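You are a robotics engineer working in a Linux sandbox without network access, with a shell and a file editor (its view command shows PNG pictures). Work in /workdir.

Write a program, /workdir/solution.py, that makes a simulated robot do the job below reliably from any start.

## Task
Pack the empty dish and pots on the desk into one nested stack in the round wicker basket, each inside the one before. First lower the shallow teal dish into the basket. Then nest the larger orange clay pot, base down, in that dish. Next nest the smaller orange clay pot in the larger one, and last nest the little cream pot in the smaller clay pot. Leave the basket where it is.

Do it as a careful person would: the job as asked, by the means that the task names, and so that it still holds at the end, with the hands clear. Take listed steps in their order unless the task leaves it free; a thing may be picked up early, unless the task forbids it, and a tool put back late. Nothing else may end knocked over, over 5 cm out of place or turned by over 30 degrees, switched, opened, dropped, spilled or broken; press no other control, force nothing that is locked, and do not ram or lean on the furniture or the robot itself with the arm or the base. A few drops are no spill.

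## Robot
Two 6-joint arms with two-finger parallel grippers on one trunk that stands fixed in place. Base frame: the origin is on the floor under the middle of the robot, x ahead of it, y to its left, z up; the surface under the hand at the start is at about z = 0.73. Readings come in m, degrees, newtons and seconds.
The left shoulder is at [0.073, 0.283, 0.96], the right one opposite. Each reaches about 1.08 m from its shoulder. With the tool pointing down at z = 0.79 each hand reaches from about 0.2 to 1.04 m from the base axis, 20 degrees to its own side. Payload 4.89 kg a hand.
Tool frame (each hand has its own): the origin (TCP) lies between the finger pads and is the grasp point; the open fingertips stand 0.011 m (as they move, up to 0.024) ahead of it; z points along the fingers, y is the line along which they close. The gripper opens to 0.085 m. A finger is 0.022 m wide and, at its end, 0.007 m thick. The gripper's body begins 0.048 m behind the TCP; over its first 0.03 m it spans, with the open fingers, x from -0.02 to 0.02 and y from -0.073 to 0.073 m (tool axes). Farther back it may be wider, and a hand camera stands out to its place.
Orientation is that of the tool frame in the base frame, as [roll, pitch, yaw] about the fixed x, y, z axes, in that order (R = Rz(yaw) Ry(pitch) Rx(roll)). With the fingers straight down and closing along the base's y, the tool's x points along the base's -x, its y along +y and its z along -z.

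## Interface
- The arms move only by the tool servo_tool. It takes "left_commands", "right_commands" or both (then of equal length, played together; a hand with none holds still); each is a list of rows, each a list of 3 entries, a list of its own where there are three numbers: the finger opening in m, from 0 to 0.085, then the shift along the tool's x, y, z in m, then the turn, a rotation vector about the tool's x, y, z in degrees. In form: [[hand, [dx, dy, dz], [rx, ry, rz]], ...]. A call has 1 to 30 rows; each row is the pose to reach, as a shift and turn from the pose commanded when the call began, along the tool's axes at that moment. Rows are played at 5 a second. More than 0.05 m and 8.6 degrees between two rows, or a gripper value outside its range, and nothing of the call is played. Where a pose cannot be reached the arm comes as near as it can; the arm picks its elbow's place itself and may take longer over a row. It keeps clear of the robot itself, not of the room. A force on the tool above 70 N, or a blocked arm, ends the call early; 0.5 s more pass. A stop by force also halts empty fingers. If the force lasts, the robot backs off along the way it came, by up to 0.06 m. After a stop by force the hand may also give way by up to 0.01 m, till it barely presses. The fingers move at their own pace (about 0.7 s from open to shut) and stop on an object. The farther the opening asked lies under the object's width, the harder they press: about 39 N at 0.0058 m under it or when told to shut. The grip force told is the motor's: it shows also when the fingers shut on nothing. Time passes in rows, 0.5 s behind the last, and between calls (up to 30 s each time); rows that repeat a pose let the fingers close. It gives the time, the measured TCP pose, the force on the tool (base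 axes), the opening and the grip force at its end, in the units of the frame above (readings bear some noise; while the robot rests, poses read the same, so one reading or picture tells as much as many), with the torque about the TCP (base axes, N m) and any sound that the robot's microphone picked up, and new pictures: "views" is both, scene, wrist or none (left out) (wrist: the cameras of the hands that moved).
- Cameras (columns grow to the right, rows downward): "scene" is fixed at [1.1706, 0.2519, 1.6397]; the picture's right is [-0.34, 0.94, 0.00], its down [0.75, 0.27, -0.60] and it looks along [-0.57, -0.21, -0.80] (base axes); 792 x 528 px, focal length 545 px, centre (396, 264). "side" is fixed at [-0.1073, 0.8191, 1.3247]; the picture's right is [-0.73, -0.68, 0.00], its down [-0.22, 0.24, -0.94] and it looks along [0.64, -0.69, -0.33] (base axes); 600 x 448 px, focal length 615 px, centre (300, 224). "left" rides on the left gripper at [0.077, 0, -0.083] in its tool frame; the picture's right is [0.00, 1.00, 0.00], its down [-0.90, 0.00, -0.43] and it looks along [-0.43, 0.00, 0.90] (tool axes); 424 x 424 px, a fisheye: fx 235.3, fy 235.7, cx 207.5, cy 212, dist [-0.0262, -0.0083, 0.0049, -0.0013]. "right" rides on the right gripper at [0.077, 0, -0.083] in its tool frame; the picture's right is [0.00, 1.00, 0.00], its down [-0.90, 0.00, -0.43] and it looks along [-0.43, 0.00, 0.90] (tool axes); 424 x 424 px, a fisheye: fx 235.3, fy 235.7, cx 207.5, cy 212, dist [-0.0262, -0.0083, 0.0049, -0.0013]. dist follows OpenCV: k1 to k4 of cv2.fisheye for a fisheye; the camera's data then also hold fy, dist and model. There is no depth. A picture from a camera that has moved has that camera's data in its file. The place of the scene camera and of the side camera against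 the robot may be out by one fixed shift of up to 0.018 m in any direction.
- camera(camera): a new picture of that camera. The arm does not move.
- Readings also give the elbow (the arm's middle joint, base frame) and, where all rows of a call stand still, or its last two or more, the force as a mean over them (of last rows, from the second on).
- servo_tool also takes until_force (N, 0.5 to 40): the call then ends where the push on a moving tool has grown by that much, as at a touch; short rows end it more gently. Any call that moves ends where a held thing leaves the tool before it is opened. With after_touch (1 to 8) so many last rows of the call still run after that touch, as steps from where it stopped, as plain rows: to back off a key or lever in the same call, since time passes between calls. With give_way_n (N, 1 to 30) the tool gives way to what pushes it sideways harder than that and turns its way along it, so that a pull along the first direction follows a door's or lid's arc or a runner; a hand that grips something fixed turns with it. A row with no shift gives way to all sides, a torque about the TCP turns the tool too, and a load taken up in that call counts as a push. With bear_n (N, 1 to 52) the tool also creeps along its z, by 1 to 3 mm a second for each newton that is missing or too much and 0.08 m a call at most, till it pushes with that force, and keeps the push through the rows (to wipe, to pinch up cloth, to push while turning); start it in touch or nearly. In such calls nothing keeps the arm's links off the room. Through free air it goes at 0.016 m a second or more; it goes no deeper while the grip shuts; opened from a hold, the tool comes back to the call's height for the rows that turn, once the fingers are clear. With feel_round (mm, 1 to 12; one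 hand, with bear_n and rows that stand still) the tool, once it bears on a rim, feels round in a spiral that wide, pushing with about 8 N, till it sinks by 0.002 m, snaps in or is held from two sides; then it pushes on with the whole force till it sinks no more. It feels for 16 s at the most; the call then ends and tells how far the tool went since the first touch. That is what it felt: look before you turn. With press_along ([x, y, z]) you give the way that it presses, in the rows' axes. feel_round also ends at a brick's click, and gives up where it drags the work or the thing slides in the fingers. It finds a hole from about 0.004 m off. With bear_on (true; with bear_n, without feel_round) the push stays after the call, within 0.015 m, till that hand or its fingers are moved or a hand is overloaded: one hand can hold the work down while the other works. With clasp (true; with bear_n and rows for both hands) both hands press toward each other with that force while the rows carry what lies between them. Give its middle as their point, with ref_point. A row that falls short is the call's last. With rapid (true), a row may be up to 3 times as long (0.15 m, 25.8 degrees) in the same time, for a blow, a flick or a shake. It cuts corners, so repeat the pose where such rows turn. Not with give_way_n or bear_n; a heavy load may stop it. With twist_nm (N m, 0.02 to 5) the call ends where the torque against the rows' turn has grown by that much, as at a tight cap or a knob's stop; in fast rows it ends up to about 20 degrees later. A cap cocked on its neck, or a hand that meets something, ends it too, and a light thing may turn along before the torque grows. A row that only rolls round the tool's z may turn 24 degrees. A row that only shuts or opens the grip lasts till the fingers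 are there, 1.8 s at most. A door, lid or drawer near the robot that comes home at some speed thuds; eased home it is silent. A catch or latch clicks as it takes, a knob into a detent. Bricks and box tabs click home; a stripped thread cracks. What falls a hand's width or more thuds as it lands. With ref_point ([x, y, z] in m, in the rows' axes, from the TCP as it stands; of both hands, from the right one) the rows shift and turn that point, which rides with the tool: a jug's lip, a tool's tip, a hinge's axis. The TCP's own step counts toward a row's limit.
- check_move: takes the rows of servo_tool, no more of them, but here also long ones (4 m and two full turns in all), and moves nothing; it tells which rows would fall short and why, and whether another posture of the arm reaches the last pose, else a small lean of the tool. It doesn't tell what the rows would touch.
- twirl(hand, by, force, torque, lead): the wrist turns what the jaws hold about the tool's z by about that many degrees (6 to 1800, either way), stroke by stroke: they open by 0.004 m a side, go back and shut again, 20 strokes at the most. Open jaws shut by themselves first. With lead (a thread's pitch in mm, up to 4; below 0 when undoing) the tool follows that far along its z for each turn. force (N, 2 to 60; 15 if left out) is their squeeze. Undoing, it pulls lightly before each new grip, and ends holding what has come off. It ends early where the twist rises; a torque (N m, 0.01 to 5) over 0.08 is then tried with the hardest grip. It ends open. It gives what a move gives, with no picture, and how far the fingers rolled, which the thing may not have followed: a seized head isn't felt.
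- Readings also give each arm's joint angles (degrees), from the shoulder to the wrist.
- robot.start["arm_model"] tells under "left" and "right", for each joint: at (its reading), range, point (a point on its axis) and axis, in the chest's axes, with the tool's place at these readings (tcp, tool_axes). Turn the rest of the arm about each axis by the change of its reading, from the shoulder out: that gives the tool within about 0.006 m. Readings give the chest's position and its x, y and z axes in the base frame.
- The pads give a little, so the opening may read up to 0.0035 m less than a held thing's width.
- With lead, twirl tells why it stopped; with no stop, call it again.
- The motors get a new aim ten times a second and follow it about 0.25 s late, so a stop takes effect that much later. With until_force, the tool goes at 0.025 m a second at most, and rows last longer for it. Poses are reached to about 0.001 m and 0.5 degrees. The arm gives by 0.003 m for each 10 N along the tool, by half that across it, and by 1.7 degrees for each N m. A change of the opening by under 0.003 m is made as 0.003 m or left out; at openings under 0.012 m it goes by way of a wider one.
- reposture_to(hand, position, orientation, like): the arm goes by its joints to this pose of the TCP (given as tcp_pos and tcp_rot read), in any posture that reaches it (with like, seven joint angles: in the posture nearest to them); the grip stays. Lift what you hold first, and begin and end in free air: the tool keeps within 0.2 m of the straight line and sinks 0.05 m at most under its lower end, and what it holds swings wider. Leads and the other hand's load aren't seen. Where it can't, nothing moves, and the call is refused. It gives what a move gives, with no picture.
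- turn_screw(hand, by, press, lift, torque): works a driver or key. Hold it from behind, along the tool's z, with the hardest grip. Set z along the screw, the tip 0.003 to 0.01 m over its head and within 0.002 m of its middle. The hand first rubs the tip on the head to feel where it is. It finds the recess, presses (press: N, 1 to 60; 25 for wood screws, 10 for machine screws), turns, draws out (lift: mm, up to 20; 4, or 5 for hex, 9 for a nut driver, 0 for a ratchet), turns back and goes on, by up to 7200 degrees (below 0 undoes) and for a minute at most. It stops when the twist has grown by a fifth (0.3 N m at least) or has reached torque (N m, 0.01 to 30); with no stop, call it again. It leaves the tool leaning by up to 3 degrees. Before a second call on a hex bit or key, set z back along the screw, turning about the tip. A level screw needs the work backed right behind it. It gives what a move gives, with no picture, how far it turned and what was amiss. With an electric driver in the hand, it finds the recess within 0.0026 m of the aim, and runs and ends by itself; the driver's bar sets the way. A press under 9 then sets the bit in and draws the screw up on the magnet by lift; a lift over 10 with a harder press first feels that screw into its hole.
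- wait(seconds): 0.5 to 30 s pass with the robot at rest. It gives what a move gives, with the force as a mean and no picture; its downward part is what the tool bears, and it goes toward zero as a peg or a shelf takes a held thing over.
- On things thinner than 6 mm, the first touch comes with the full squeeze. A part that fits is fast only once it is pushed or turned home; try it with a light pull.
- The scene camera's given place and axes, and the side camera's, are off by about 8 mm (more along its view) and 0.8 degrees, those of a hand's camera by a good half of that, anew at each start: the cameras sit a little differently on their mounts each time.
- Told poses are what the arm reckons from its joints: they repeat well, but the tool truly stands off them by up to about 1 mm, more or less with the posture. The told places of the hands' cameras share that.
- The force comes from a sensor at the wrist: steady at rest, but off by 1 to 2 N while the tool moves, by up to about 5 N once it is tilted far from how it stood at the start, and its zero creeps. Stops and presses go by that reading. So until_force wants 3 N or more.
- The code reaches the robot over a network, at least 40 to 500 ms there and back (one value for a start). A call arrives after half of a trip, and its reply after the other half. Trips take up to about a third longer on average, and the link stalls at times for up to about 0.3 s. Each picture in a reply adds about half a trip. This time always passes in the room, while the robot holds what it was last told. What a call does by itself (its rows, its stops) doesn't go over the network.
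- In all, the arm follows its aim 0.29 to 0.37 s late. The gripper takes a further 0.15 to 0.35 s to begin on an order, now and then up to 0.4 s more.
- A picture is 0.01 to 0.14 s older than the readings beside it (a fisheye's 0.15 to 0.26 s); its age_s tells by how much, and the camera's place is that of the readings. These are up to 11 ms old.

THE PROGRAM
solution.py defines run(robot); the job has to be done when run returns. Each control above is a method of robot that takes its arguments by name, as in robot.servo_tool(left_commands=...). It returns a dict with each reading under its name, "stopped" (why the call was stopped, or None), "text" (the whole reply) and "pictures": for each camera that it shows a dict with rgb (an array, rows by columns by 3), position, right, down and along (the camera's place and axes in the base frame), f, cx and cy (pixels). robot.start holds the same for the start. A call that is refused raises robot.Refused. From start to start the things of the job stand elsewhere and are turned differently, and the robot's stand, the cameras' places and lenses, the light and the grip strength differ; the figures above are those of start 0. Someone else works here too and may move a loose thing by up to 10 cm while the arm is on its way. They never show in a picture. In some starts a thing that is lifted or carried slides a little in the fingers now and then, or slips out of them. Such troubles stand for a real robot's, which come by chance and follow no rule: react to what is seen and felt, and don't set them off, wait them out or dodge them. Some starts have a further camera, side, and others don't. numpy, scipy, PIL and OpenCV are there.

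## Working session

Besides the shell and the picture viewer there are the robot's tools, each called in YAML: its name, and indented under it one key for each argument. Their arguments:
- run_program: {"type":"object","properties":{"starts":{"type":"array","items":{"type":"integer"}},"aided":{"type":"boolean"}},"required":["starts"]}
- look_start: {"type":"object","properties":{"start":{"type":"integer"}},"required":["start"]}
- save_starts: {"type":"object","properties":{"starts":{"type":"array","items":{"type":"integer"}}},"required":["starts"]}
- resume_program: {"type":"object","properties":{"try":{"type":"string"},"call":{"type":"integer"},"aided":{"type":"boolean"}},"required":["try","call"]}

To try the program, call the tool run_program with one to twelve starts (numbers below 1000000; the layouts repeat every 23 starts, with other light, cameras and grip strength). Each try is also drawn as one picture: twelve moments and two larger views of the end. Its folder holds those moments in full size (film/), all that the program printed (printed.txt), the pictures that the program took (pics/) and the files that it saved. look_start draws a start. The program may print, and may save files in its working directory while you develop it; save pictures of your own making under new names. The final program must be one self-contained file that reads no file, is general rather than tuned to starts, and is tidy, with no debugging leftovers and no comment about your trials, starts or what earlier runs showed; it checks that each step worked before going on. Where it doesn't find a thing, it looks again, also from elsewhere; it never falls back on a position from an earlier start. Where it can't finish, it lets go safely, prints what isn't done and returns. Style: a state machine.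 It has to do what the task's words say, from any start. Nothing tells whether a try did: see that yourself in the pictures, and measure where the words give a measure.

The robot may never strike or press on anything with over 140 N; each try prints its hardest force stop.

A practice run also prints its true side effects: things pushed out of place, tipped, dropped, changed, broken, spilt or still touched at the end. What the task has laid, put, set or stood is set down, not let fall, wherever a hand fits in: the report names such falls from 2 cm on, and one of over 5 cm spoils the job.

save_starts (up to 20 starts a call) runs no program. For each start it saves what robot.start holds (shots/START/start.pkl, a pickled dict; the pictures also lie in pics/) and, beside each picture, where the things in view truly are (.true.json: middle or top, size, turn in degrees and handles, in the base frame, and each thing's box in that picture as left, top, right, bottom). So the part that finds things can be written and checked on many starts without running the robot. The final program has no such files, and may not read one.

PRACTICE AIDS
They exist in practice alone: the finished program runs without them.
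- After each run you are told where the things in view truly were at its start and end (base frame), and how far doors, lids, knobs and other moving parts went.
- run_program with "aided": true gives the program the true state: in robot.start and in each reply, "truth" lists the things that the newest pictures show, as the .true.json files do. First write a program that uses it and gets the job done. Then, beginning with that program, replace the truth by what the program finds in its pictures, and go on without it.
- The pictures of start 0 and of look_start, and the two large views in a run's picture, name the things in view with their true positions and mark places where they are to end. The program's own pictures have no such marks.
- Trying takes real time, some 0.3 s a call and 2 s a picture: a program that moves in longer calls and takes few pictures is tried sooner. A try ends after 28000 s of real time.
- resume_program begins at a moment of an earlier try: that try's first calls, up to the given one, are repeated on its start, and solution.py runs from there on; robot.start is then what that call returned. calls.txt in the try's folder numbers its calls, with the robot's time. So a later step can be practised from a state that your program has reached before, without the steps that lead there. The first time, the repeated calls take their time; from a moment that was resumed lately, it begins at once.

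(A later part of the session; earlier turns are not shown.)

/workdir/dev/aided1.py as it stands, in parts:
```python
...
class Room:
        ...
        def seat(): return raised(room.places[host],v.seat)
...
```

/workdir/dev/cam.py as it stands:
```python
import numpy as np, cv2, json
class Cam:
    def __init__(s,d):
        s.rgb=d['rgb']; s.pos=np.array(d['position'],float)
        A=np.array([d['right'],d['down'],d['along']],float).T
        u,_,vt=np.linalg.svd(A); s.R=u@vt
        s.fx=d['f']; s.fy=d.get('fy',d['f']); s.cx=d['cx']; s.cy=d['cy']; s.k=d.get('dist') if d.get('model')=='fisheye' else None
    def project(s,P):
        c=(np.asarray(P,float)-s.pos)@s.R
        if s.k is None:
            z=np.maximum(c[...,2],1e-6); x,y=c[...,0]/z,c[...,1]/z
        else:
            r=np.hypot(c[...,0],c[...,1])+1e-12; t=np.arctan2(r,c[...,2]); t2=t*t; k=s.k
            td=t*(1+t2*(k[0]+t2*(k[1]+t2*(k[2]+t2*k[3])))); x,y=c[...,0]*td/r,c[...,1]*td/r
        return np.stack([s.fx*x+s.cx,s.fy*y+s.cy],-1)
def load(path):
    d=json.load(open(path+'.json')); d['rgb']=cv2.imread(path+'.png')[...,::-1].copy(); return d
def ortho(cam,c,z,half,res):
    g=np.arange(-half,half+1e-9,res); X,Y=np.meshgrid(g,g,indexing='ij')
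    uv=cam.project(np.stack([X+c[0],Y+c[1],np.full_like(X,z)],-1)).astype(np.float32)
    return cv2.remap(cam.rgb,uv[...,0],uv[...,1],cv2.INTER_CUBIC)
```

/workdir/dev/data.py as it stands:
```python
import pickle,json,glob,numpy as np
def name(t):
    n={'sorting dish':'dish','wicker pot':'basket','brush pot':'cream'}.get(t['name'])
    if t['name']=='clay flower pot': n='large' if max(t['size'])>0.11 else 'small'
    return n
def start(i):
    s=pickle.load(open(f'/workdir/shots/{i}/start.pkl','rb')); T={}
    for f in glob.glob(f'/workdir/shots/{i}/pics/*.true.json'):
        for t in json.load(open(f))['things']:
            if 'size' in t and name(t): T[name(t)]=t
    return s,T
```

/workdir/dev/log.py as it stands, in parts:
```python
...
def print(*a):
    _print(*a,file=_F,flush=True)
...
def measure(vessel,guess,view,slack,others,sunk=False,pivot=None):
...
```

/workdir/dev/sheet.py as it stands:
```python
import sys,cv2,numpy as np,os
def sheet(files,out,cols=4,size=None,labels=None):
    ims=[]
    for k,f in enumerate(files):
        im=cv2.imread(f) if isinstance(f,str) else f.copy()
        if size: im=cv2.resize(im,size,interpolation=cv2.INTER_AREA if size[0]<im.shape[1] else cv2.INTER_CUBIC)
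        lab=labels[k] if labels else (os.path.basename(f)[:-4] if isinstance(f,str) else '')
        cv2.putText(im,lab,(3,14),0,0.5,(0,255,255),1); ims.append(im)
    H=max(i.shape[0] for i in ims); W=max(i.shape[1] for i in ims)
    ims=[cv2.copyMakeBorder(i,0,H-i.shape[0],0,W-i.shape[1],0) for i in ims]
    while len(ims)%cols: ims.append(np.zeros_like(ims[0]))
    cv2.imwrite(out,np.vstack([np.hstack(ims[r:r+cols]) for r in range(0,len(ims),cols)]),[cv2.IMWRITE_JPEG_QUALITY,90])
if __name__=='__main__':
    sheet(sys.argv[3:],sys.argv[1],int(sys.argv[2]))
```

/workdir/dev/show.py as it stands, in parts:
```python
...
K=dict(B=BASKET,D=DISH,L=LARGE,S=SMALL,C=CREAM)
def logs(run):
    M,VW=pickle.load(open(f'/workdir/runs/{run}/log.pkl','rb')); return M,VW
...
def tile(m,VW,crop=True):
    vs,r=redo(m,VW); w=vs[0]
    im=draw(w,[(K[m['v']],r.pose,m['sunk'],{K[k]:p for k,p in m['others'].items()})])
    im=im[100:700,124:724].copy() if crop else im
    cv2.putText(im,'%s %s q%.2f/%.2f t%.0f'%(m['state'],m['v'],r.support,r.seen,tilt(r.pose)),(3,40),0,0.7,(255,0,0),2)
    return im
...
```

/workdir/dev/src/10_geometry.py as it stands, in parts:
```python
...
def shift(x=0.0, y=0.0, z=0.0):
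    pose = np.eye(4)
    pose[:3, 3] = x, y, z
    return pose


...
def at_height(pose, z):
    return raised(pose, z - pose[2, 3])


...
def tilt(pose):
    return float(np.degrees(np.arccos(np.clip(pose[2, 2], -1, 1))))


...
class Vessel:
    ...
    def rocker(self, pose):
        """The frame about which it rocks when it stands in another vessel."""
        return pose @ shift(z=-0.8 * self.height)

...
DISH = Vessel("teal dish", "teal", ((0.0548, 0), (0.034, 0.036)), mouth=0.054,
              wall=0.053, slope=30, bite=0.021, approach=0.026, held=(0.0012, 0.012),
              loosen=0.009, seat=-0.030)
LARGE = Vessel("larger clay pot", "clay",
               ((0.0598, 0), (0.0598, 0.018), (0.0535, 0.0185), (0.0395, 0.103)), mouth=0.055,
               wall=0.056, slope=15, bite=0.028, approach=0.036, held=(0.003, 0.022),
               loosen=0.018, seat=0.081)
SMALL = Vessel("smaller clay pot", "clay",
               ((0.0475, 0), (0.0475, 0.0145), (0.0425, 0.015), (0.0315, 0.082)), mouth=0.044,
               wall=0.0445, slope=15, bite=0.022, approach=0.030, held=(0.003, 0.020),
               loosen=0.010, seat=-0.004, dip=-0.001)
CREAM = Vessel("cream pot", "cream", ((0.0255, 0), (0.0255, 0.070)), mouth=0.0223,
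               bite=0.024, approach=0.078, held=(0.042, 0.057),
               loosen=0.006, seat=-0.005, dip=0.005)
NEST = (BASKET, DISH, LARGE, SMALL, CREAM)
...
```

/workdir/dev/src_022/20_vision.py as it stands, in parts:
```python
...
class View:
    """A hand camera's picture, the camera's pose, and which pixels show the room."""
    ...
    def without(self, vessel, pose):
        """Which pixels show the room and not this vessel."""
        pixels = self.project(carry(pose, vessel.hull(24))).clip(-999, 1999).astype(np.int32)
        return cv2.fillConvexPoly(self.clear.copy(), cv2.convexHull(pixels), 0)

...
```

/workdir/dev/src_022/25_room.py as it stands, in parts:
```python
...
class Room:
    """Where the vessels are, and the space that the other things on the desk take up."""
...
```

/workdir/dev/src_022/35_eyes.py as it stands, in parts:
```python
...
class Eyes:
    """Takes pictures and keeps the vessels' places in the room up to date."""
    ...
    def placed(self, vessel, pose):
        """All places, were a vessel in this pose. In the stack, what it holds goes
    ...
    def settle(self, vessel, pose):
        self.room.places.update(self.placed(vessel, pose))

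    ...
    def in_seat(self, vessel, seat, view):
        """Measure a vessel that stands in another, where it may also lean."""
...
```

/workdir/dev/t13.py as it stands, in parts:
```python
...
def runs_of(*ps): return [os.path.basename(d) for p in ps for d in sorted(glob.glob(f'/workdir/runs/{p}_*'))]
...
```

```bash
cd /workdir && cat dev/xlib.py dev/x7.py dev/t23.py dev/show.py; sed -n '66,76p' runs/023_start113/calls.txt; python3 dev/t23.py 023 | tail -n 30
```

```text
import numpy as np, cv2, pickle, time
from scipy.spatial.transform import Rotation as Rot

def unit(v):
    v=np.asarray(v,float); return v/np.linalg.norm(v)
def rz(d): return Rot.from_euler('z',d,degrees=True).as_matrix()
DOWN=np.diag([-1.,1.,-1.])
def tool(yaw=0,lean_x=0,lean_y=0):
    return rz(yaw)@DOWN@Rot.from_rotvec([lean_x,lean_y,0],degrees=True).as_matrix()
class Arm:
    def __init__(s,robot,side):
        s.robot=robot; s.side=side; s.grip=0.085; s.take(robot.start)
    def take(s,r):
        s.r=r
        s.p=np.array(r[s.side+'_tcp_pos'],float)
        s.R=Rot.from_euler('xyz',r[s.side+'_tcp_rot'],degrees=True).as_matrix()
        s.f=np.array(r[s.side+'_contact_force']); s.m=np.array(r[s.side+'_moment']); s.w=r[s.side+'_gripper_width']; s.gf=r[s.side+'_gripper_force']; s.q=r[s.side+'_joint angles']
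        return r
    def rows(s,way,step=0.04,turn=7.5):
        rows=[]; p,R=s.p,s.R
        for p1,R1 in way:
            p1=np.asarray(p1,float); R1=R if R1 is None else R1
            rv=Rot.from_matrix(R.T@R1).as_rotvec()
            n=max(1,int(np.ceil(max(np.linalg.norm(p1-p)/step,np.degrees(np.linalg.norm(rv))/turn))))
            for k in range(1,n+1):
                pk=p+(p1-p)*k/n; Rk=R@Rot.from_rotvec(rv*k/n).as_matrix()
                rows.append([s.grip,(s.R.T@(pk-s.p)).tolist(),Rot.from_matrix(s.R.T@Rk).as_rotvec(degrees=True).tolist()])
            p,R=p1,R1
        return rows
    def go(s,p,R=None,grip=None,step=0.04,turn=7.5,views='none',hold=0,**kw):
        if grip is not None: s.grip=grip
        R=s.R if R is None else R
        while True:
            rows=s.rows([(p,R)],step,turn)
            last=len(rows)+hold<=30
            rows=rows+[rows[-1]]*hold if last else rows[:max(1,min(30,len(rows)-1))]
            r=s.take(s.robot.servo_tool(**{s.side+'_commands':rows},views=views if last else 'none',**kw))
            if last or r['stopped']: return r
    def fingers(s,w,n=5,views='none'):
        s.grip=w
        return s.take(s.robot.servo_tool(**{s.side+'_commands':[[w,[0,0,0],[0,0,0]]]*n},views=views))
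    def say(s,tag):
        print(tag,'t',s.r['clock'],'p',s.p.round(4),'rot',s.r[s.side+'_tcp_rot'],'f',s.f,'m',s.m,'w',s.w,'gf',s.gf,'stop',s.r['stopped'])
def truth(r):
    out={}
    for t in r['truth'] if isinstance(r['truth'],list) else r['truth']['things']:
        if 'size' not in t: continue
        n={'sorting dish':'dish','wicker pot':'basket','brush pot':'cream'}.get(t['name'])
        if t['name']=='clay flower pot': n='large' if max(t['size'])>0.11 else 'small'
        if n: out[n]=t
    return out
Z=np.array([0,0,1.])
def tip(w): return 0.011+np.sqrt(0.0575**2-(0.037-(0.0854-w)/2)**2)-0.044
def hd(deg): return np.array([np.cos(np.radians(deg)),np.sin(np.radians(deg)),0])
def leaned(yaw,head,lean):
    # tool points down and toward heading `head`
    ax=np.cross(-Z,hd(head)); return Rot.from_rotvec(ax*lean,degrees=True).as_matrix()@tool(yaw)
def show(robot,n=None,cam='scene'):
    T=truth(robot.camera(camera=cam))
    for k,t in T.items():
        if n is None or k in n: print('   ',k,t['centre'],'tilt',t['tilt'],t['foot_top_z'],t['size'])
    return T
def tr(robot):
    return truth(robot.check_move(left_commands=[[0.08,[0,0,0],[0,0,0]]]))
def st(robot,tag,*names):
    T=tr(robot); print(tag,' | '.join('%s %s tilt %s'%(n,T[n]['centre'],T[n]['tilt']) for n in names if n in T)); return T
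def run(robot):
    arms=[Arm(robot,s) for s in ('left','right')]
    a=min(arms,key=lambda a:a.w); a.grip=0
    st(robot,'before w%s'%a.w,'small','large','basket')
    a.go(a.p+[0,0,RAISE],hold=2); st(robot,'raised','small','large')
    a.fingers(a.w+LOOSEN,5); a.say('open'); st(robot,'open','small','large','basket')
    a.go(a.p+[0,0,0.03],step=0.006,hold=2); st(robot,'up','small','large','basket')
# stack lean, chained as in a run
from t13 import *
res=[]
for run in runs_of(*sys.argv[1:]):
    M,VW=logs(run); done=set(); room=Room(); prev=None
    for m in M:
        if m['v']!='L' or m['cur'] not in 'SC' or m['state'] not in('aim','check','straighten') or m['views'][0] in done: continue
        done.add(m['views'][0])
        if prev is None:
            room.places.update({K[k]:p for k,p in m['others'].items()}); room.places[LARGE]=m['guess']; prev=1
        cur=K[m['cur']]; stack=list(NEST[:NEST.index(cur)]); eyes=Eyes(None,room,stack)
        if cur is CREAM and not eyes.over_basket(room.places[SMALL]) or cur is CREAM and prev==1: room.places[SMALL]=room.places[LARGE]@shift(z=-0.008); prev=2
        view=View(*VW[m['views'][0]])
        if m['state']=='aim': room.places[cur]=m['others'][m['cur']]; view.clear=view.without(cur,room.places[cur])
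        else: room.places[cur]=room.places[stack[-1]]@shift(z=cur.seat)
        r=eyes.in_seat(LARGE,room.places[LARGE],view)
        if r.good: eyes.settle(LARGE,r.pose)
        T=m['truth']; e=((r.pose@shift(z=-LARGE.height/2))[:3,3]-T['L']['centre'])*1000; eb=(room.places[BASKET][:2,3]-T['B']['centre'][:2])*1000
        res.append((np.linalg.norm(e),tilt(r.pose)-T['L']['tilt'],r.support))
        if np.linalg.norm(e)>4.5 or abs(res[-1][1])>3 or r.support<0.85 or T['L']['tilt']>7: print(run,m['state'],m['cur'],e.round(),'B',eb.round(),'t%.0f/%s q%.2f/%.2f'%(tilt(r.pose),T['L']['tilt'],r.support,r.seen))
a=np.array(res); print(len(a),'err med %.1f max %.1f tilt rms %.1f max %.1f q min %.2f'%(np.median(a[:,0]),a[:,0].max(),a[:,1].std(),np.abs(a[:,1]).max(),a[:,2].min()))
from lib import *
import pickle
K=dict(B=BASKET,D=DISH,L=LARGE,S=SMALL,C=CREAM)
def logs(run):
    M,VW=pickle.load(open(f'/workdir/runs/{run}/log.pkl','rb')); return M,VW
def redo(m,VW):
    vs=[View(*VW[i]) for i in m['views']]
    return vs,measure(K[m['v']],m['guess'],vs[0],m['slack'],{K[k]:p for k,p in m['others'].items()},m['sunk'],m.get('pivot'))
def tile(m,VW,crop=True):
    vs,r=redo(m,VW); w=vs[0]
    im=draw(w,[(K[m['v']],r.pose,m['sunk'],{K[k]:p for k,p in m['others'].items()})])
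    im=im[100:700,124:724].copy() if crop else im
    cv2.putText(im,'%s %s q%.2f/%.2f t%.0f'%(m['state'],m['v'],r.support,r.seen,tilt(r.pose)),(3,40),0,0.7,(255,0,0),2)
    return im
if __name__=='__main__':
    ims=[]
    for spec in sys.argv[1:]:
        run,states,vs=spec.split(':')[:3]; M,VW=logs(run)
        sel=[m for m in M if m['state'] in states.split(',') and m['v'] in vs]
        if len(spec.split(':'))>3: sel=[m for m in sel if m['cur'] in spec.split(':')[3]]
        ims+=[tile(m,VW) for m in sel]
    print(len(ims)); sheet(ims[:12],'out/a.jpg',min(4,len(ims)),(500,500))
66 145.0 s servo_tool
67 145.2 s camera
68 151.8 s servo_tool
69 152.0 s camera
70 153.5 s servo_tool
71 157.2 s servo_tool
72 159.4 s servo_tool
73 161.9 s servo_tool
74 163.5 s servo_tool
75 163.6 s camera
76 170.5 s servo_tool
023_start103 aim S [ 5.  3. -3.] B [ 2. -1.] t6/2 q0.95/0.70
023_start103 check S [ 5.  2. -3.] B [ 2. -3.] t5/2 q0.99/1.00
023_start103 aim C [ 5.  3. -3.] B [ 2. -3.] t6/2 q0.97/0.80
023_start103 check C [ 4.  3. -3.] B [ 0. -3.] t5/2 q1.00/1.00
023_start105 aim S [ 3.  4. -3.] B [-0.  0.] t5/2 q0.96/0.57
023_start105 check S [ 3.  3. -3.] B [ 0. -1.] t5/2 q0.89/0.94
023_start105 aim C [ 4.  3. -3.] B [ 1. -2.] t4/2 q0.98/0.79
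023_start105 check C [ 3.  2. -3.] B [-1. -3.] t3/3 q1.00/1.00
023_start113 aim S [ 6. -3. -1.] B [ 0. -5.] t6/1 q1.00/0.71
023_start113 check S [ 5. -3. -2.] B [-0. -5.] t9/8 q1.00/1.00
023_start113 aim C [ 5. -3. -2.] B [-1. -5.] t10/8 q0.98/0.80
023_start113 check C [ 4. -2. -2.] B [-1. -5.] t10/8 q1.00/0.95
023_start114 aim S [ 5.  4. -4.] B [ 1. -1.] t7/1 q0.95/0.69
023_start114 check S [ 4.  2. -4.] B [ 1. -3.] t6/2 q0.99/1.00
023_start114 aim C [ 4.  2. -4.] B [ 1. -3.] t6/2 q0.98/0.80
023_start114 check C [ 4.  3. -4.] B [ 0. -4.] t5/1 q1.00/1.00
46 err med 2.7 max 7.2 tilt rms 1.8 max 5.8 q min 0.89
```

```bash
cd /workdir/dev && python3 - <<'E'
from show import *
ims=[]
for run in ('023_start113','023_start114','023_start103'):
    M,VW=logs(run)
    for st,cur in (('check','L'),('aim','S')):
        m=[m for m in M if m['state']==st and m['v']=='L' and m['cur']==cur][0]
        ims.append(tile(m,VW))
sheet(ims,'out/a.jpg',3,(600,600))
E
grep -h " check    L\| lower    L" ../runs/023_*/log.txt | cut -c1-160
```

```text
 50 107.6 lower    L [0.881, -0.082, 0.801] t2 err[0, 0, 0] t0 q0.67/0.75 | D [0.881, -0.083, 0.753] t0 err[0, 1, -2] t1 w13.0 f[0, 1, -2] dz 3.4
 54 114.5 check    L [0.881, -0.082, 0.801] t2 err[4, 5, -3] t4 q0.98/0.91 | D [0.881, -0.083, 0.753] t0 err[0, 2, -2] t1 w31.3 f[-1, 0, -1] 
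 50 111.5 lower    L [0.864, -0.023, 0.801] t1 err[0, 1, 0] t0 q0.70/0.75 | D [0.864, -0.023, 0.753] t0 err[0, 0, -1] t1 w13.2 f[0, 1, 0] dz 2.4
 54 118.3 check    L [0.864, -0.023, 0.801] t2 err[4, 4, -3] t4 q0.98/0.92 | D [0.864, -0.023, 0.753] t0 err[1, 0, -1] t1 w31.5 f[1, 1, 0] 
 56 128.1 lower    L [0.75, 0.004, 0.801] t2 err[2, 0, 1] t0 q0.72/0.77 | D [0.749, 0.004, 0.753] t0 err[3, 0, -3] t0 w12.0 f[0, 0, -1] dz 3.9
 60 135.5 check    L [0.75, 0.004, 0.801] t2 err[3, 1, -1] t1 q1.00/0.90 | D [0.749, 0.004, 0.753] t0 err[4, 0, -3] t0 w30.5 f[0, 1, 0] 
 50 129.5 lower    L [0.907, -0.043, 0.801] t1 err[1, -1, -1] t0 q0.55/0.65 | D [0.907, -0.043, 0.753] t0 err[1, -1, -2] t0 w11.6 f[-1, 1, -1] dz 1.8
 54 137.6 check    L [0.907, -0.043, 0.801] t1 err[2, -1, -2] t1 q1.00/0.91 | D [0.907, -0.043, 0.753] t0 err[2, -1, -2] t0 w29.3 f[0, 0, -1] 
 50 113.1 lower    L [0.902, -0.01, 0.801] t0 err[3, 4, -2] t5 q0.93/0.75 | D [0.902, -0.01, 0.753] t0 err[-1, 0, -1] t0 w8.8 f[-1, 0, -1] dz 4.0
 54 119.6 check    L [0.902, -0.01, 0.801] t0 err[-1, 1, 0] t1 q1.00/0.91 | D [0.902, -0.01, 0.753] t0 err[0, 0, -1] t0 w27.3 f[0, 0, 0] 
 50 113.9 lower    L [0.862, -0.088, 0.801] t1 err[4, 5, -4] t6 q0.61/0.58 | D [0.862, -0.088, 0.753] t0 err[0, -2, -1] t0 w10.3 f[-1, -1, -2] dz 1.6
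 54 120.6 check    L [0.862, -0.088, 0.801] t1 err[5, -2, -2] t5 q0.98/0.91 | D [0.862, -0.088, 0.753] t0 err[-1, -2, -1] t0 w28.8 f[0, -1, 0] 
 50 110.1 lower    L [0.892, -0.096, 0.801] t1 err[0, 1, 0] t0 q0.69/0.76 | D [0.892, -0.096, 0.753] t0 err[0, 1, -3] t0 w8.7 f[0, 0, -2] dz 4.2
 54 116.8 check    L [0.892, -0.096, 0.801] t1 err[4, 5, -4] t5 q1.00/0.87 | D [0.892, -0.096, 0.753] t0 err[1, 1, -3] t0 w26.2 f[1, 1, 0] 
 63 158.9 lower    L [0.776, 0.011, 0.801] t2 err[1, -2, 0] t0 q0.74/0.76 | D [0.776, 0.012, 0.753] t0 err[1, -3, -3] t0 w13.3 f[0, -1, -2] dz 2.2
 67 166.7 check    L [0.776, 0.011, 0.801] t2 err[1, -3, -2] t1 q1.00/0.91 | D [0.776, 0.012, 0.753] t0 err[1, -3, -3] t0 w31.6 f[0, 0, 0] 
 50 126.9 lower    L [0.903, -0.077, 0.801] t1 err[4, 5, -4] t6 q0.85/0.78 | D [0.903, -0.076, 0.753] t0 err[1, -2, -2] t0 w9.2 f[0, 0, -3] dz 1.6
 54 134.5 check    L [0.903, -0.077, 0.801] t1 err[0, -1, 0] t1 q1.00/0.88 | D [0.903, -0.076, 0.753] t0 err[1, -1, -2] t0 w27.6 f[0, 0, -1] 
 50 121.9 lower    L [0.888, -0.089, 0.801] t0 err[4, 6, -3] t5 q0.96/0.75 | D [0.888, -0.089, 0.753] t0 err[1, 1, -1] t0 w8.9 f[0, 1, -2] dz 3.5
 54 129.7 check    L [0.888, -0.089, 0.801] t1 err[0, 1, 2] t1 q1.00/0.91 | D [0.888, -0.089, 0.753] t0 err[1, 1, -1] t0 w26.4 f[0, 1, -1] 
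 53 141.9 lower    L [0.757, 0.002, 0.801] t0 err[2, 0, -1] t0 q0.72/0.77 | D [0.756, 0.002, 0.753] t0 err[3, -1, -3] t1 w8.8 f[1, 0, -3] dz 2.8
 57 150.1 check    L [0.757, 0.002, 0.801] t0 err[2, 0, -1] t0 q1.00/0.90 | D [0.756, 0.002, 0.753] t0 err[3, -1, -3] t1 w27.3 f[0, 0, -1] 
 62 143.8 lower    L [0.889, -0.051, 0.801] t1 err[2, 0, 0] t0 q0.73/0.75 | D [0.889, -0.052, 0.753] t0 err[2, 1, -3] t0 w13.2 f[0, 0, -2] dz 4.1
 66 150.8 check    L [0.889, -0.051, 0.801] t1 err[2, 1, -2] t0 q1.00/0.89 | D [0.889, -0.052, 0.753] t0 err[2, 1, -3] t0 w31.6 f[0, 0, -1] 
```

View /workdir/dev/out/a.jpg

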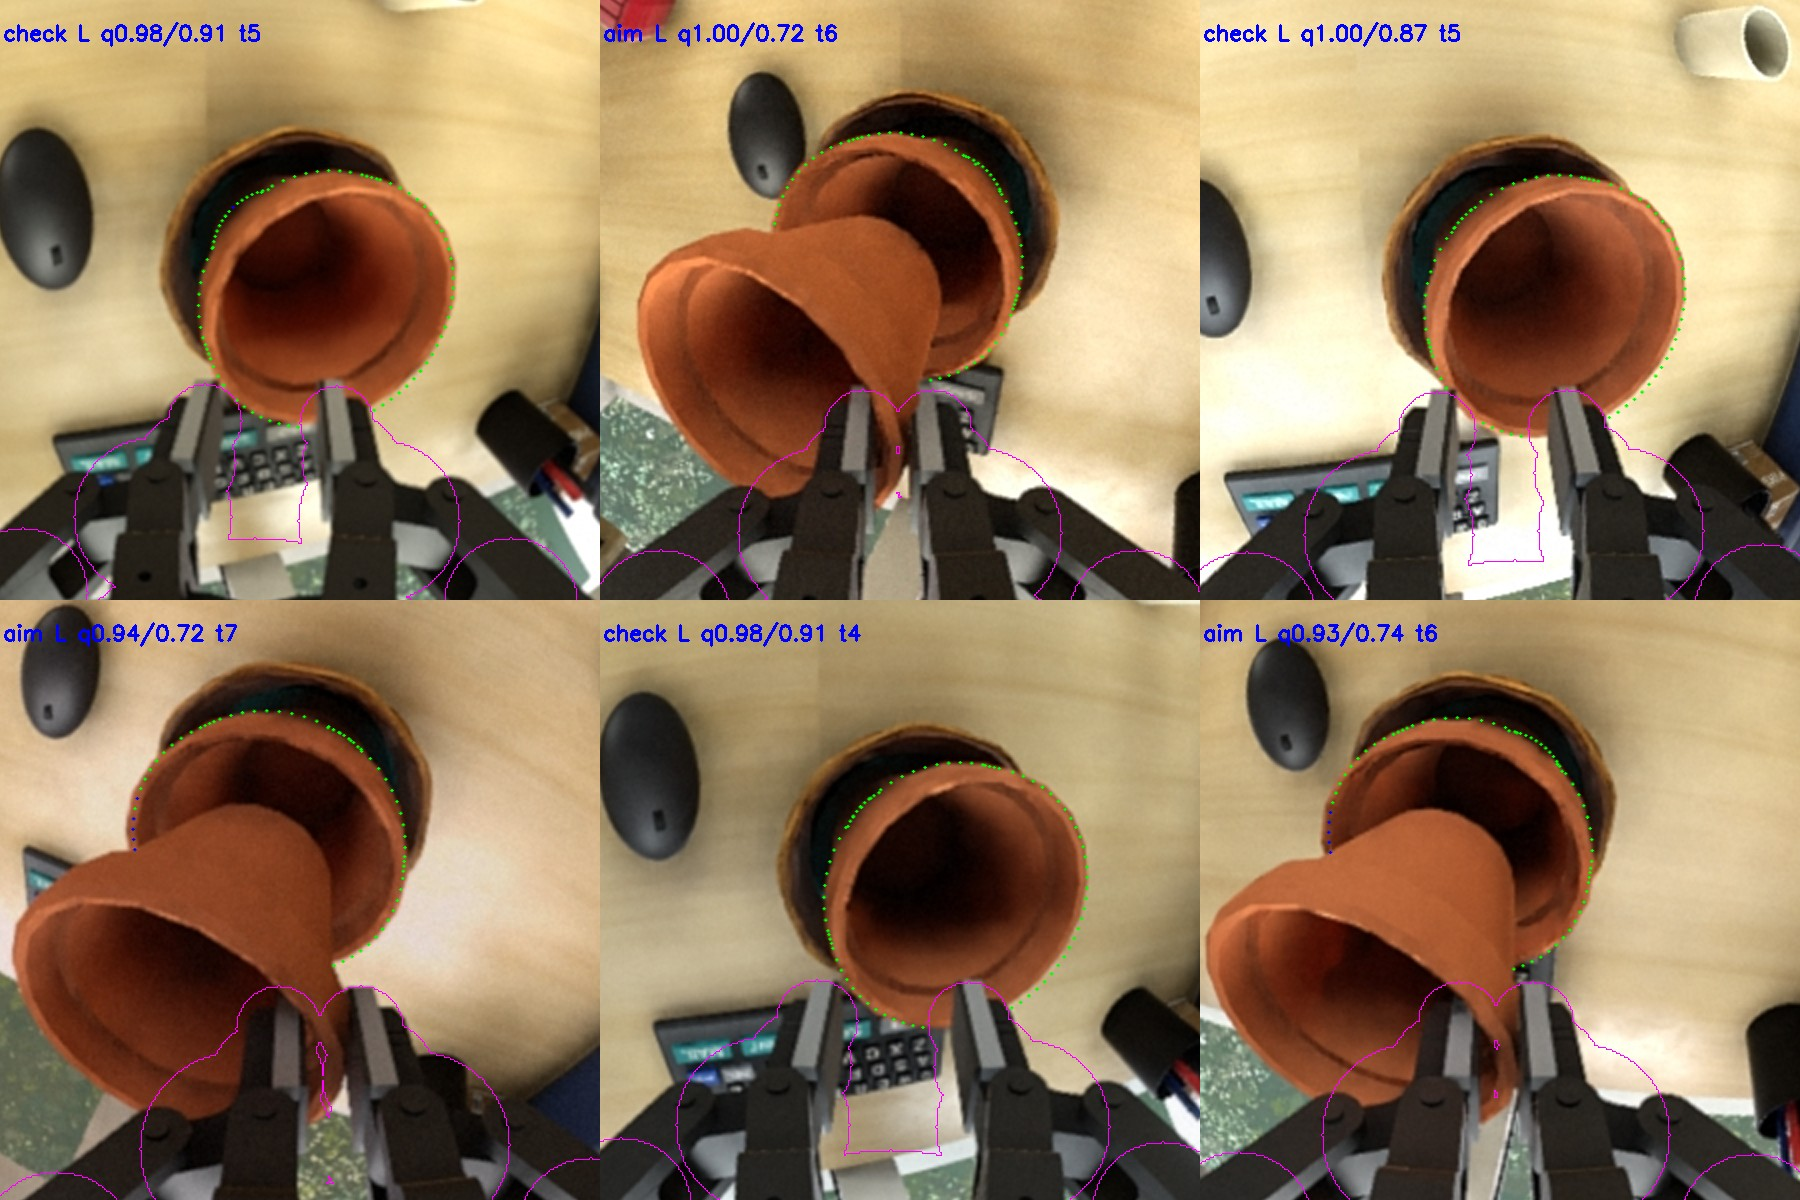

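```bash
cd /workdir/dev && cat lib.py | head -30; cat > t24.py <<'E'
# stack lean from the first check on, chained as in a run
from t13 import *
import lib, sys
def chain(runs,zfix,foot,zs,ts,verbose=False,first=None):
    res=[]
    for run,M,views in runs:
        done=set(); room=Room(); prev=None
        for m in M:
            if m['v']!='L' or (m['cur'],m['state']) not in {('L','check'),('S','aim'),('S','check'),('C','aim'),('C','check')} or m['views'][0] in done: continue
            done.add(m['views'][0]); cur=K[m['cur']]
            if cur is LARGE: 
                room.places.update({K[k]:p for k,p in m['others'].items()}); prev=1
                d=room.places[DISH]; seat=d@shift(z=LARGE.seat); seat=shift(*(seat@shift(z=-LARGE.height))[:3,3])@shift(z=LARGE.height)
                if zfix: seat=at_height(seat,zfix)
                room.places[LARGE]=seat
            if prev is None: continue
            stack=list(NEST[:NEST.index(cur)]); eyes=Eyes(None,room,stack)
            if cur is CREAM and prev==1: room.places[SMALL]=room.places[LARGE]@shift(z=-0.008); prev=2
            view=views(m['views'][0]); keep=view.clear
            if m['state']=='aim': room.places[cur]=m['others'][m['cur']]; view.clear=view.without(cur,room.places[cur])
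            elif cur is not LARGE: room.places[cur]=room.places[stack[-1]]@shift(z=cur.seat)
            def at_rest(vessel,guess,view):
                others=eyes.placed(vessel,guess); del others[vessel]
                r=measure(vessel,guess,view,(foot,foot,zs,ts,ts,0),others,pivot=vessel.rocker(guess))
                if first:
                    r0=measure(vessel,guess,view,(foot,foot,zs,first,first,0),others,pivot=vessel.rocker(guess))
                    if r0.support>r.support-0.04: r=r0
                return r
            eyes.at_rest=at_rest
            r=eyes.in_seat(LARGE,room.places[LARGE],view); view.clear=keep
            if r.good: eyes.settle(LARGE,r.pose)
            T=m['truth']; e=((r.pose@shift(z=-LARGE.height/2))[:3,3]-T['L']['centre'])*1000
            res.append((np.linalg.norm(e),tilt(r.pose)-T['L']['tilt'],r.support,e[2]))
            if verbose and (np.linalg.norm(e)>4.5 or abs(res[-1][1])>2.6 or r.support<0.85): print(run,m['state'],m['cur'],e.round(),'t%.0f/%s q%.2f/%.2f'%(tilt(r.pose),T['L']['tilt'],r.support,r.seen))
    a=np.array(res); print((zfix,foot,zs,ts,first),len(a),'err med %.1f max %.1f tilt rms %.2f max %.1f q min %.2f mean %.3f z %.1f'%(np.median(a[:,0]),a[:,0].max(),np.sqrt((a[:,1]**2).mean()),np.abs(a[:,1]).max(),a[:,2].min(),a[:,2].mean(),a[:,3].mean()),flush=True)
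import functools
def load(*names):
    runs=[]
    for run in runs_of(*names):
        M,VW=logs(run); runs.append((run,M,functools.lru_cache(None)(lambda i,VW=VW:View(*VW[i]))))
    return runs
if __name__=='__main__':
    runs=load(*sys.argv[1:])
    for a in [(0,.002,.0005,6),(0,.004,.004,4),(.852,.002,.0005,6),(.853,.002,.0005,6),(.852,.002,.002,6),(.852,.001,.002,6),(.852,.001,.002,3),(.852,.002,.002,2),(.852,.001,.001,2)]: chain(runs,*a)
E
time python3 t24.py 018 023
```

```text
import sys,glob; sys.path.insert(0,'/workdir/dev')
exec(''.join(open(f).read() for f in sorted(glob.glob('/workdir/dev/src/*.py'))))
from data import start
from cam import load
from sheet import sheet
np.set_printoptions(suppress=True,precision=4,linewidth=200)
V=dict(basket=BASKET,dish=DISH,large=LARGE,small=SMALL,cream=CREAM)
def tool_of(r,side):
    p=shift(*r[f'{side}_tcp_pos']); p[:3,:3]=Rotation.from_euler('xyz',r[f'{side}_tcp_rot'],degrees=True).as_matrix(); return p
def views_of(s):
    return {n:(View(p,np.eye(4),tool_of(s,n),s[n+'_gripper_width']) ) for n,p in s['pictures'].items() if n in('left','right')}
def draw(view,items,k=2,mask=True):
    im=view.picture['rgb'][...,::-1].copy(); im=cv2.resize(im,None,fx=k,fy=k,interpolation=cv2.INTER_CUBIC)
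    if mask:
        c,_=cv2.findContours(cv2.resize((view.clear>0.5).astype(np.uint8),None,fx=k,fy=k),cv2.RETR_LIST,cv2.CHAIN_APPROX_NONE); cv2.drawContours(im,c,-1,(255,0,255),1)
    for it in items:
        v,pose=it[:2]; sunk=it[2] if len(it)>2 else False; others=it[3] if len(it)>3 else {}
        rows,_=edge_offsets(v,pose,view,0.0015,others,sunk)
        for r in rows:
            u=(view.project(r[:3])+0.5)*k-0.5; ok=r[7]>0.5 and abs(r[6])<1.8*r[8]
            cv2.circle(im,(int(u[0]*8),int(u[1]*8)),8,(0,255,0) if ok else (255,0,0),-1,cv2.LINE_AA,3)
    return im
(0, 0.002, 0.0005, 6, None) 133 err med 3.3 max 5.1 tilt rms 1.05 max 3.0 q min 0.93 mean 0.997 z -2.1
(0, 0.004, 0.004, 4, None) 133 err med 2.3 max 5.9 tilt rms 1.58 max 4.7 q min 0.92 mean 0.997 z -0.6
(0.852, 0.002, 0.0005, 6, None) 133 err med 1.9 max 3.6 tilt rms 0.80 max 2.7 q min 0.90 mean 0.996 z -0.6
(0.853, 0.002, 0.0005, 6, None) 133 err med 1.6 max 3.4 tilt rms 0.86 max 2.7 q min 0.92 mean 0.996 z 0.2
(0.852, 0.002, 0.002, 6, None) 133 err med 1.9 max 3.8 tilt rms 0.83 max 2.8 q min 0.92 mean 0.997 z -0.7
(0.852, 0.001, 0.002, 6, None) 133 err med 1.9 max 3.7 tilt rms 0.67 max 1.9 q min 0.89 mean 0.996 z -0.6
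(0.852, 0.001, 0.002, 3, None) 133 err med 1.9 max 3.7 tilt rms 0.74 max 2.0 q min 0.91 mean 0.996 z -0.7
(0.852, 0.002, 0.002, 2, None) 133 err med 2.0 max 4.9 tilt rms 1.64 max 5.8 q min 0.90 mean 0.995 z -0.6
(0.852, 0.001, 0.001, 2, None) 133 err med 1.9 max 3.8 tilt rms 0.85 max 2.3 q min 0.92 mean 0.996 z -0.7
real	0m36.836s
user	0m36.189s
sys	0m0.820s
```

```bash
cd /workdir && (cat dev/xlib.py; echo "RAISE=0.0035; LOOSEN=0.010"; cat dev/x7.py) > solution.py
```

```text
(no output)
```

resume_program:
  try: "023_start113"
  call: 71
  aided: true

```text
start 113: the program ran to its end; ended at 164 s after 7 calls; force stops 0; side effects: none; picture: runs/024_start113/film.png
truly, at the start (base frame, m): sorting dish middle [0.972, 0.189, 0.748], turned -8.0 degrees; wicker pot middle [0.864, -0.085, 0.766], turned 16.0 degrees; clay flower pot middle [0.686, -0.166, 0.781], turned 173.0 degrees; clay flower pot middle [0.689, 0.353, 0.771], turned 50.0 degrees; brush pot middle [0.686, -0.002, 0.765], turned 129.0 degrees; printer scan key middle [0.907, 0.338, 0.922], slid to -0.0 (shut 0.0, open 0.002); printer copy key middle [0.907, 0.374, 0.922], slid to -0.0 (shut 0.0, open 0.002); printer power key middle [0.907, 0.41, 0.922], slid to -0.0 (shut 0.0, open 0.002); pencil case middle [0.66, -0.39, 0.759]; computer mouse middle [0.829, -0.224, 0.747], turned -86.0 degrees; ink hatch middle [0.996, 0.365, 0.936], turned to -0.0 degrees (shut 0.0, open 95.0); printer output flap middle [0.886, 0.535, 0.814], turned to 0.0 degrees (shut 0.0, open 90.0)
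truly, at the end (base frame, m): sorting dish middle [0.862, -0.088, 0.753], turned -28.0 degrees; wicker pot middle [0.861, -0.088, 0.766], turned 17.0 degrees; clay flower pot middle [0.862, -0.089, 0.801], turned 163.0 degrees; clay flower pot middle [0.862, -0.089, 0.798], turned 28.0 degrees; brush pot middle [0.686, -0.002, 0.765], turned 129.0 degrees; keyboard space key middle [1.023, -0.072, 0.746], slid to -0.0 (shut 0.0, open 0.002); keyboard save key middle [1.023, -0.124, 0.746], slid to -0.0 (shut 0.0, open 0.002); computer mouse middle [0.829, -0.224, 0.747], turned -86.0 degrees; keyboard z key middle [1.049, -0.063, 0.746], slid to -0.0 (shut 0.0, open 0.002); keyboard x key middle [1.049, -0.082, 0.746], slid to -0.0 (shut 0.0, open 0.002); keyboard c key middle [1.049, -0.101, 0.746], slid to -0.0 (shut 0.0, open 0.002); keyboard v key middle [1.049, -0.12, 0.746], slid to -0.0 (shut 0.0, open 0.002); keyboard a key middle [1.068, -0.059, 0.746], slid to -0.0 (shut 0.0, open 0.002); keyboard s key middle [1.068, -0.078, 0.746], slid to -0.0 (shut 0.0, open 0.002); keyboard print key middle [1.023, -0.176, 0.746], slid to -0.0 (shut 0.0, open 0.002); keyboard b key middle [1.049, -0.139, 0.746], slid to -0.0 (shut 0.0, open 0.002)
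truly, parts that move: printer scan key slides from 0 (shut) to 2 (open) mm: -0 at the start, -0 to -0 on the way, -0 at the end; printer copy key slides from 0 (shut) to 2 (open) mm: -0 at the start, -0 to -0 on the way, -0 at the end; printer power key slides from 0 (shut) to 2 (open) mm: -0 at the start, -0 to -0 on the way, -0 at the end; ink hatch turns from 0 (shut) to 95 (open) degrees: -0 at the start, -0 to -0 on the way, -0 at the end; printer output flap turns from 0 (shut) to 90 (open) degrees: 0 at the start, 0 to 0 on the way, 0 at the end; keyboard space key slides from 0 (shut) to 2 (open) mm: -0 at the start, -0 to -0 on the way, -0 at the end; keyboard save key slides from 0 (shut) to 2 (open) mm: -0 at the start, -0 to -0 on the way, -0 at the end; keyboard z key slides from 0 (shut) to 2 (open) mm: -0 at the start, -0 to -0 on the way, -0 at the end
before w0.0096 small [0.863, -0.089, 0.838] tilt 5 | large [0.862, -0.088, 0.801] tilt 1 | basket [0.861, -0.088, 0.766] tilt 0
raised small [0.864, -0.089, 0.841] tilt 5 | large [0.862, -0.088, 0.801] tilt 1
open t 161.0 p [ 0.8636 -0.0429  0.8847] rot [-156.8, 9.8, -177.9] f [0.  0.  0.1] m [-0.02  0.04  0.02] w 0.0199 gf 0.2 stop None
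open small [0.862, -0.089, 0.798] tilt 2 | large [0.862, -0.089, 0.801] tilt 2 | basket [0.861, -0.088, 0.766] tilt 0
up small [0.862, -0.089, 0.798] tilt 2 | large [0.862, -0.089, 0.801] tilt 2 | basket [0.861, -0.088, 0.766] tilt 0
```

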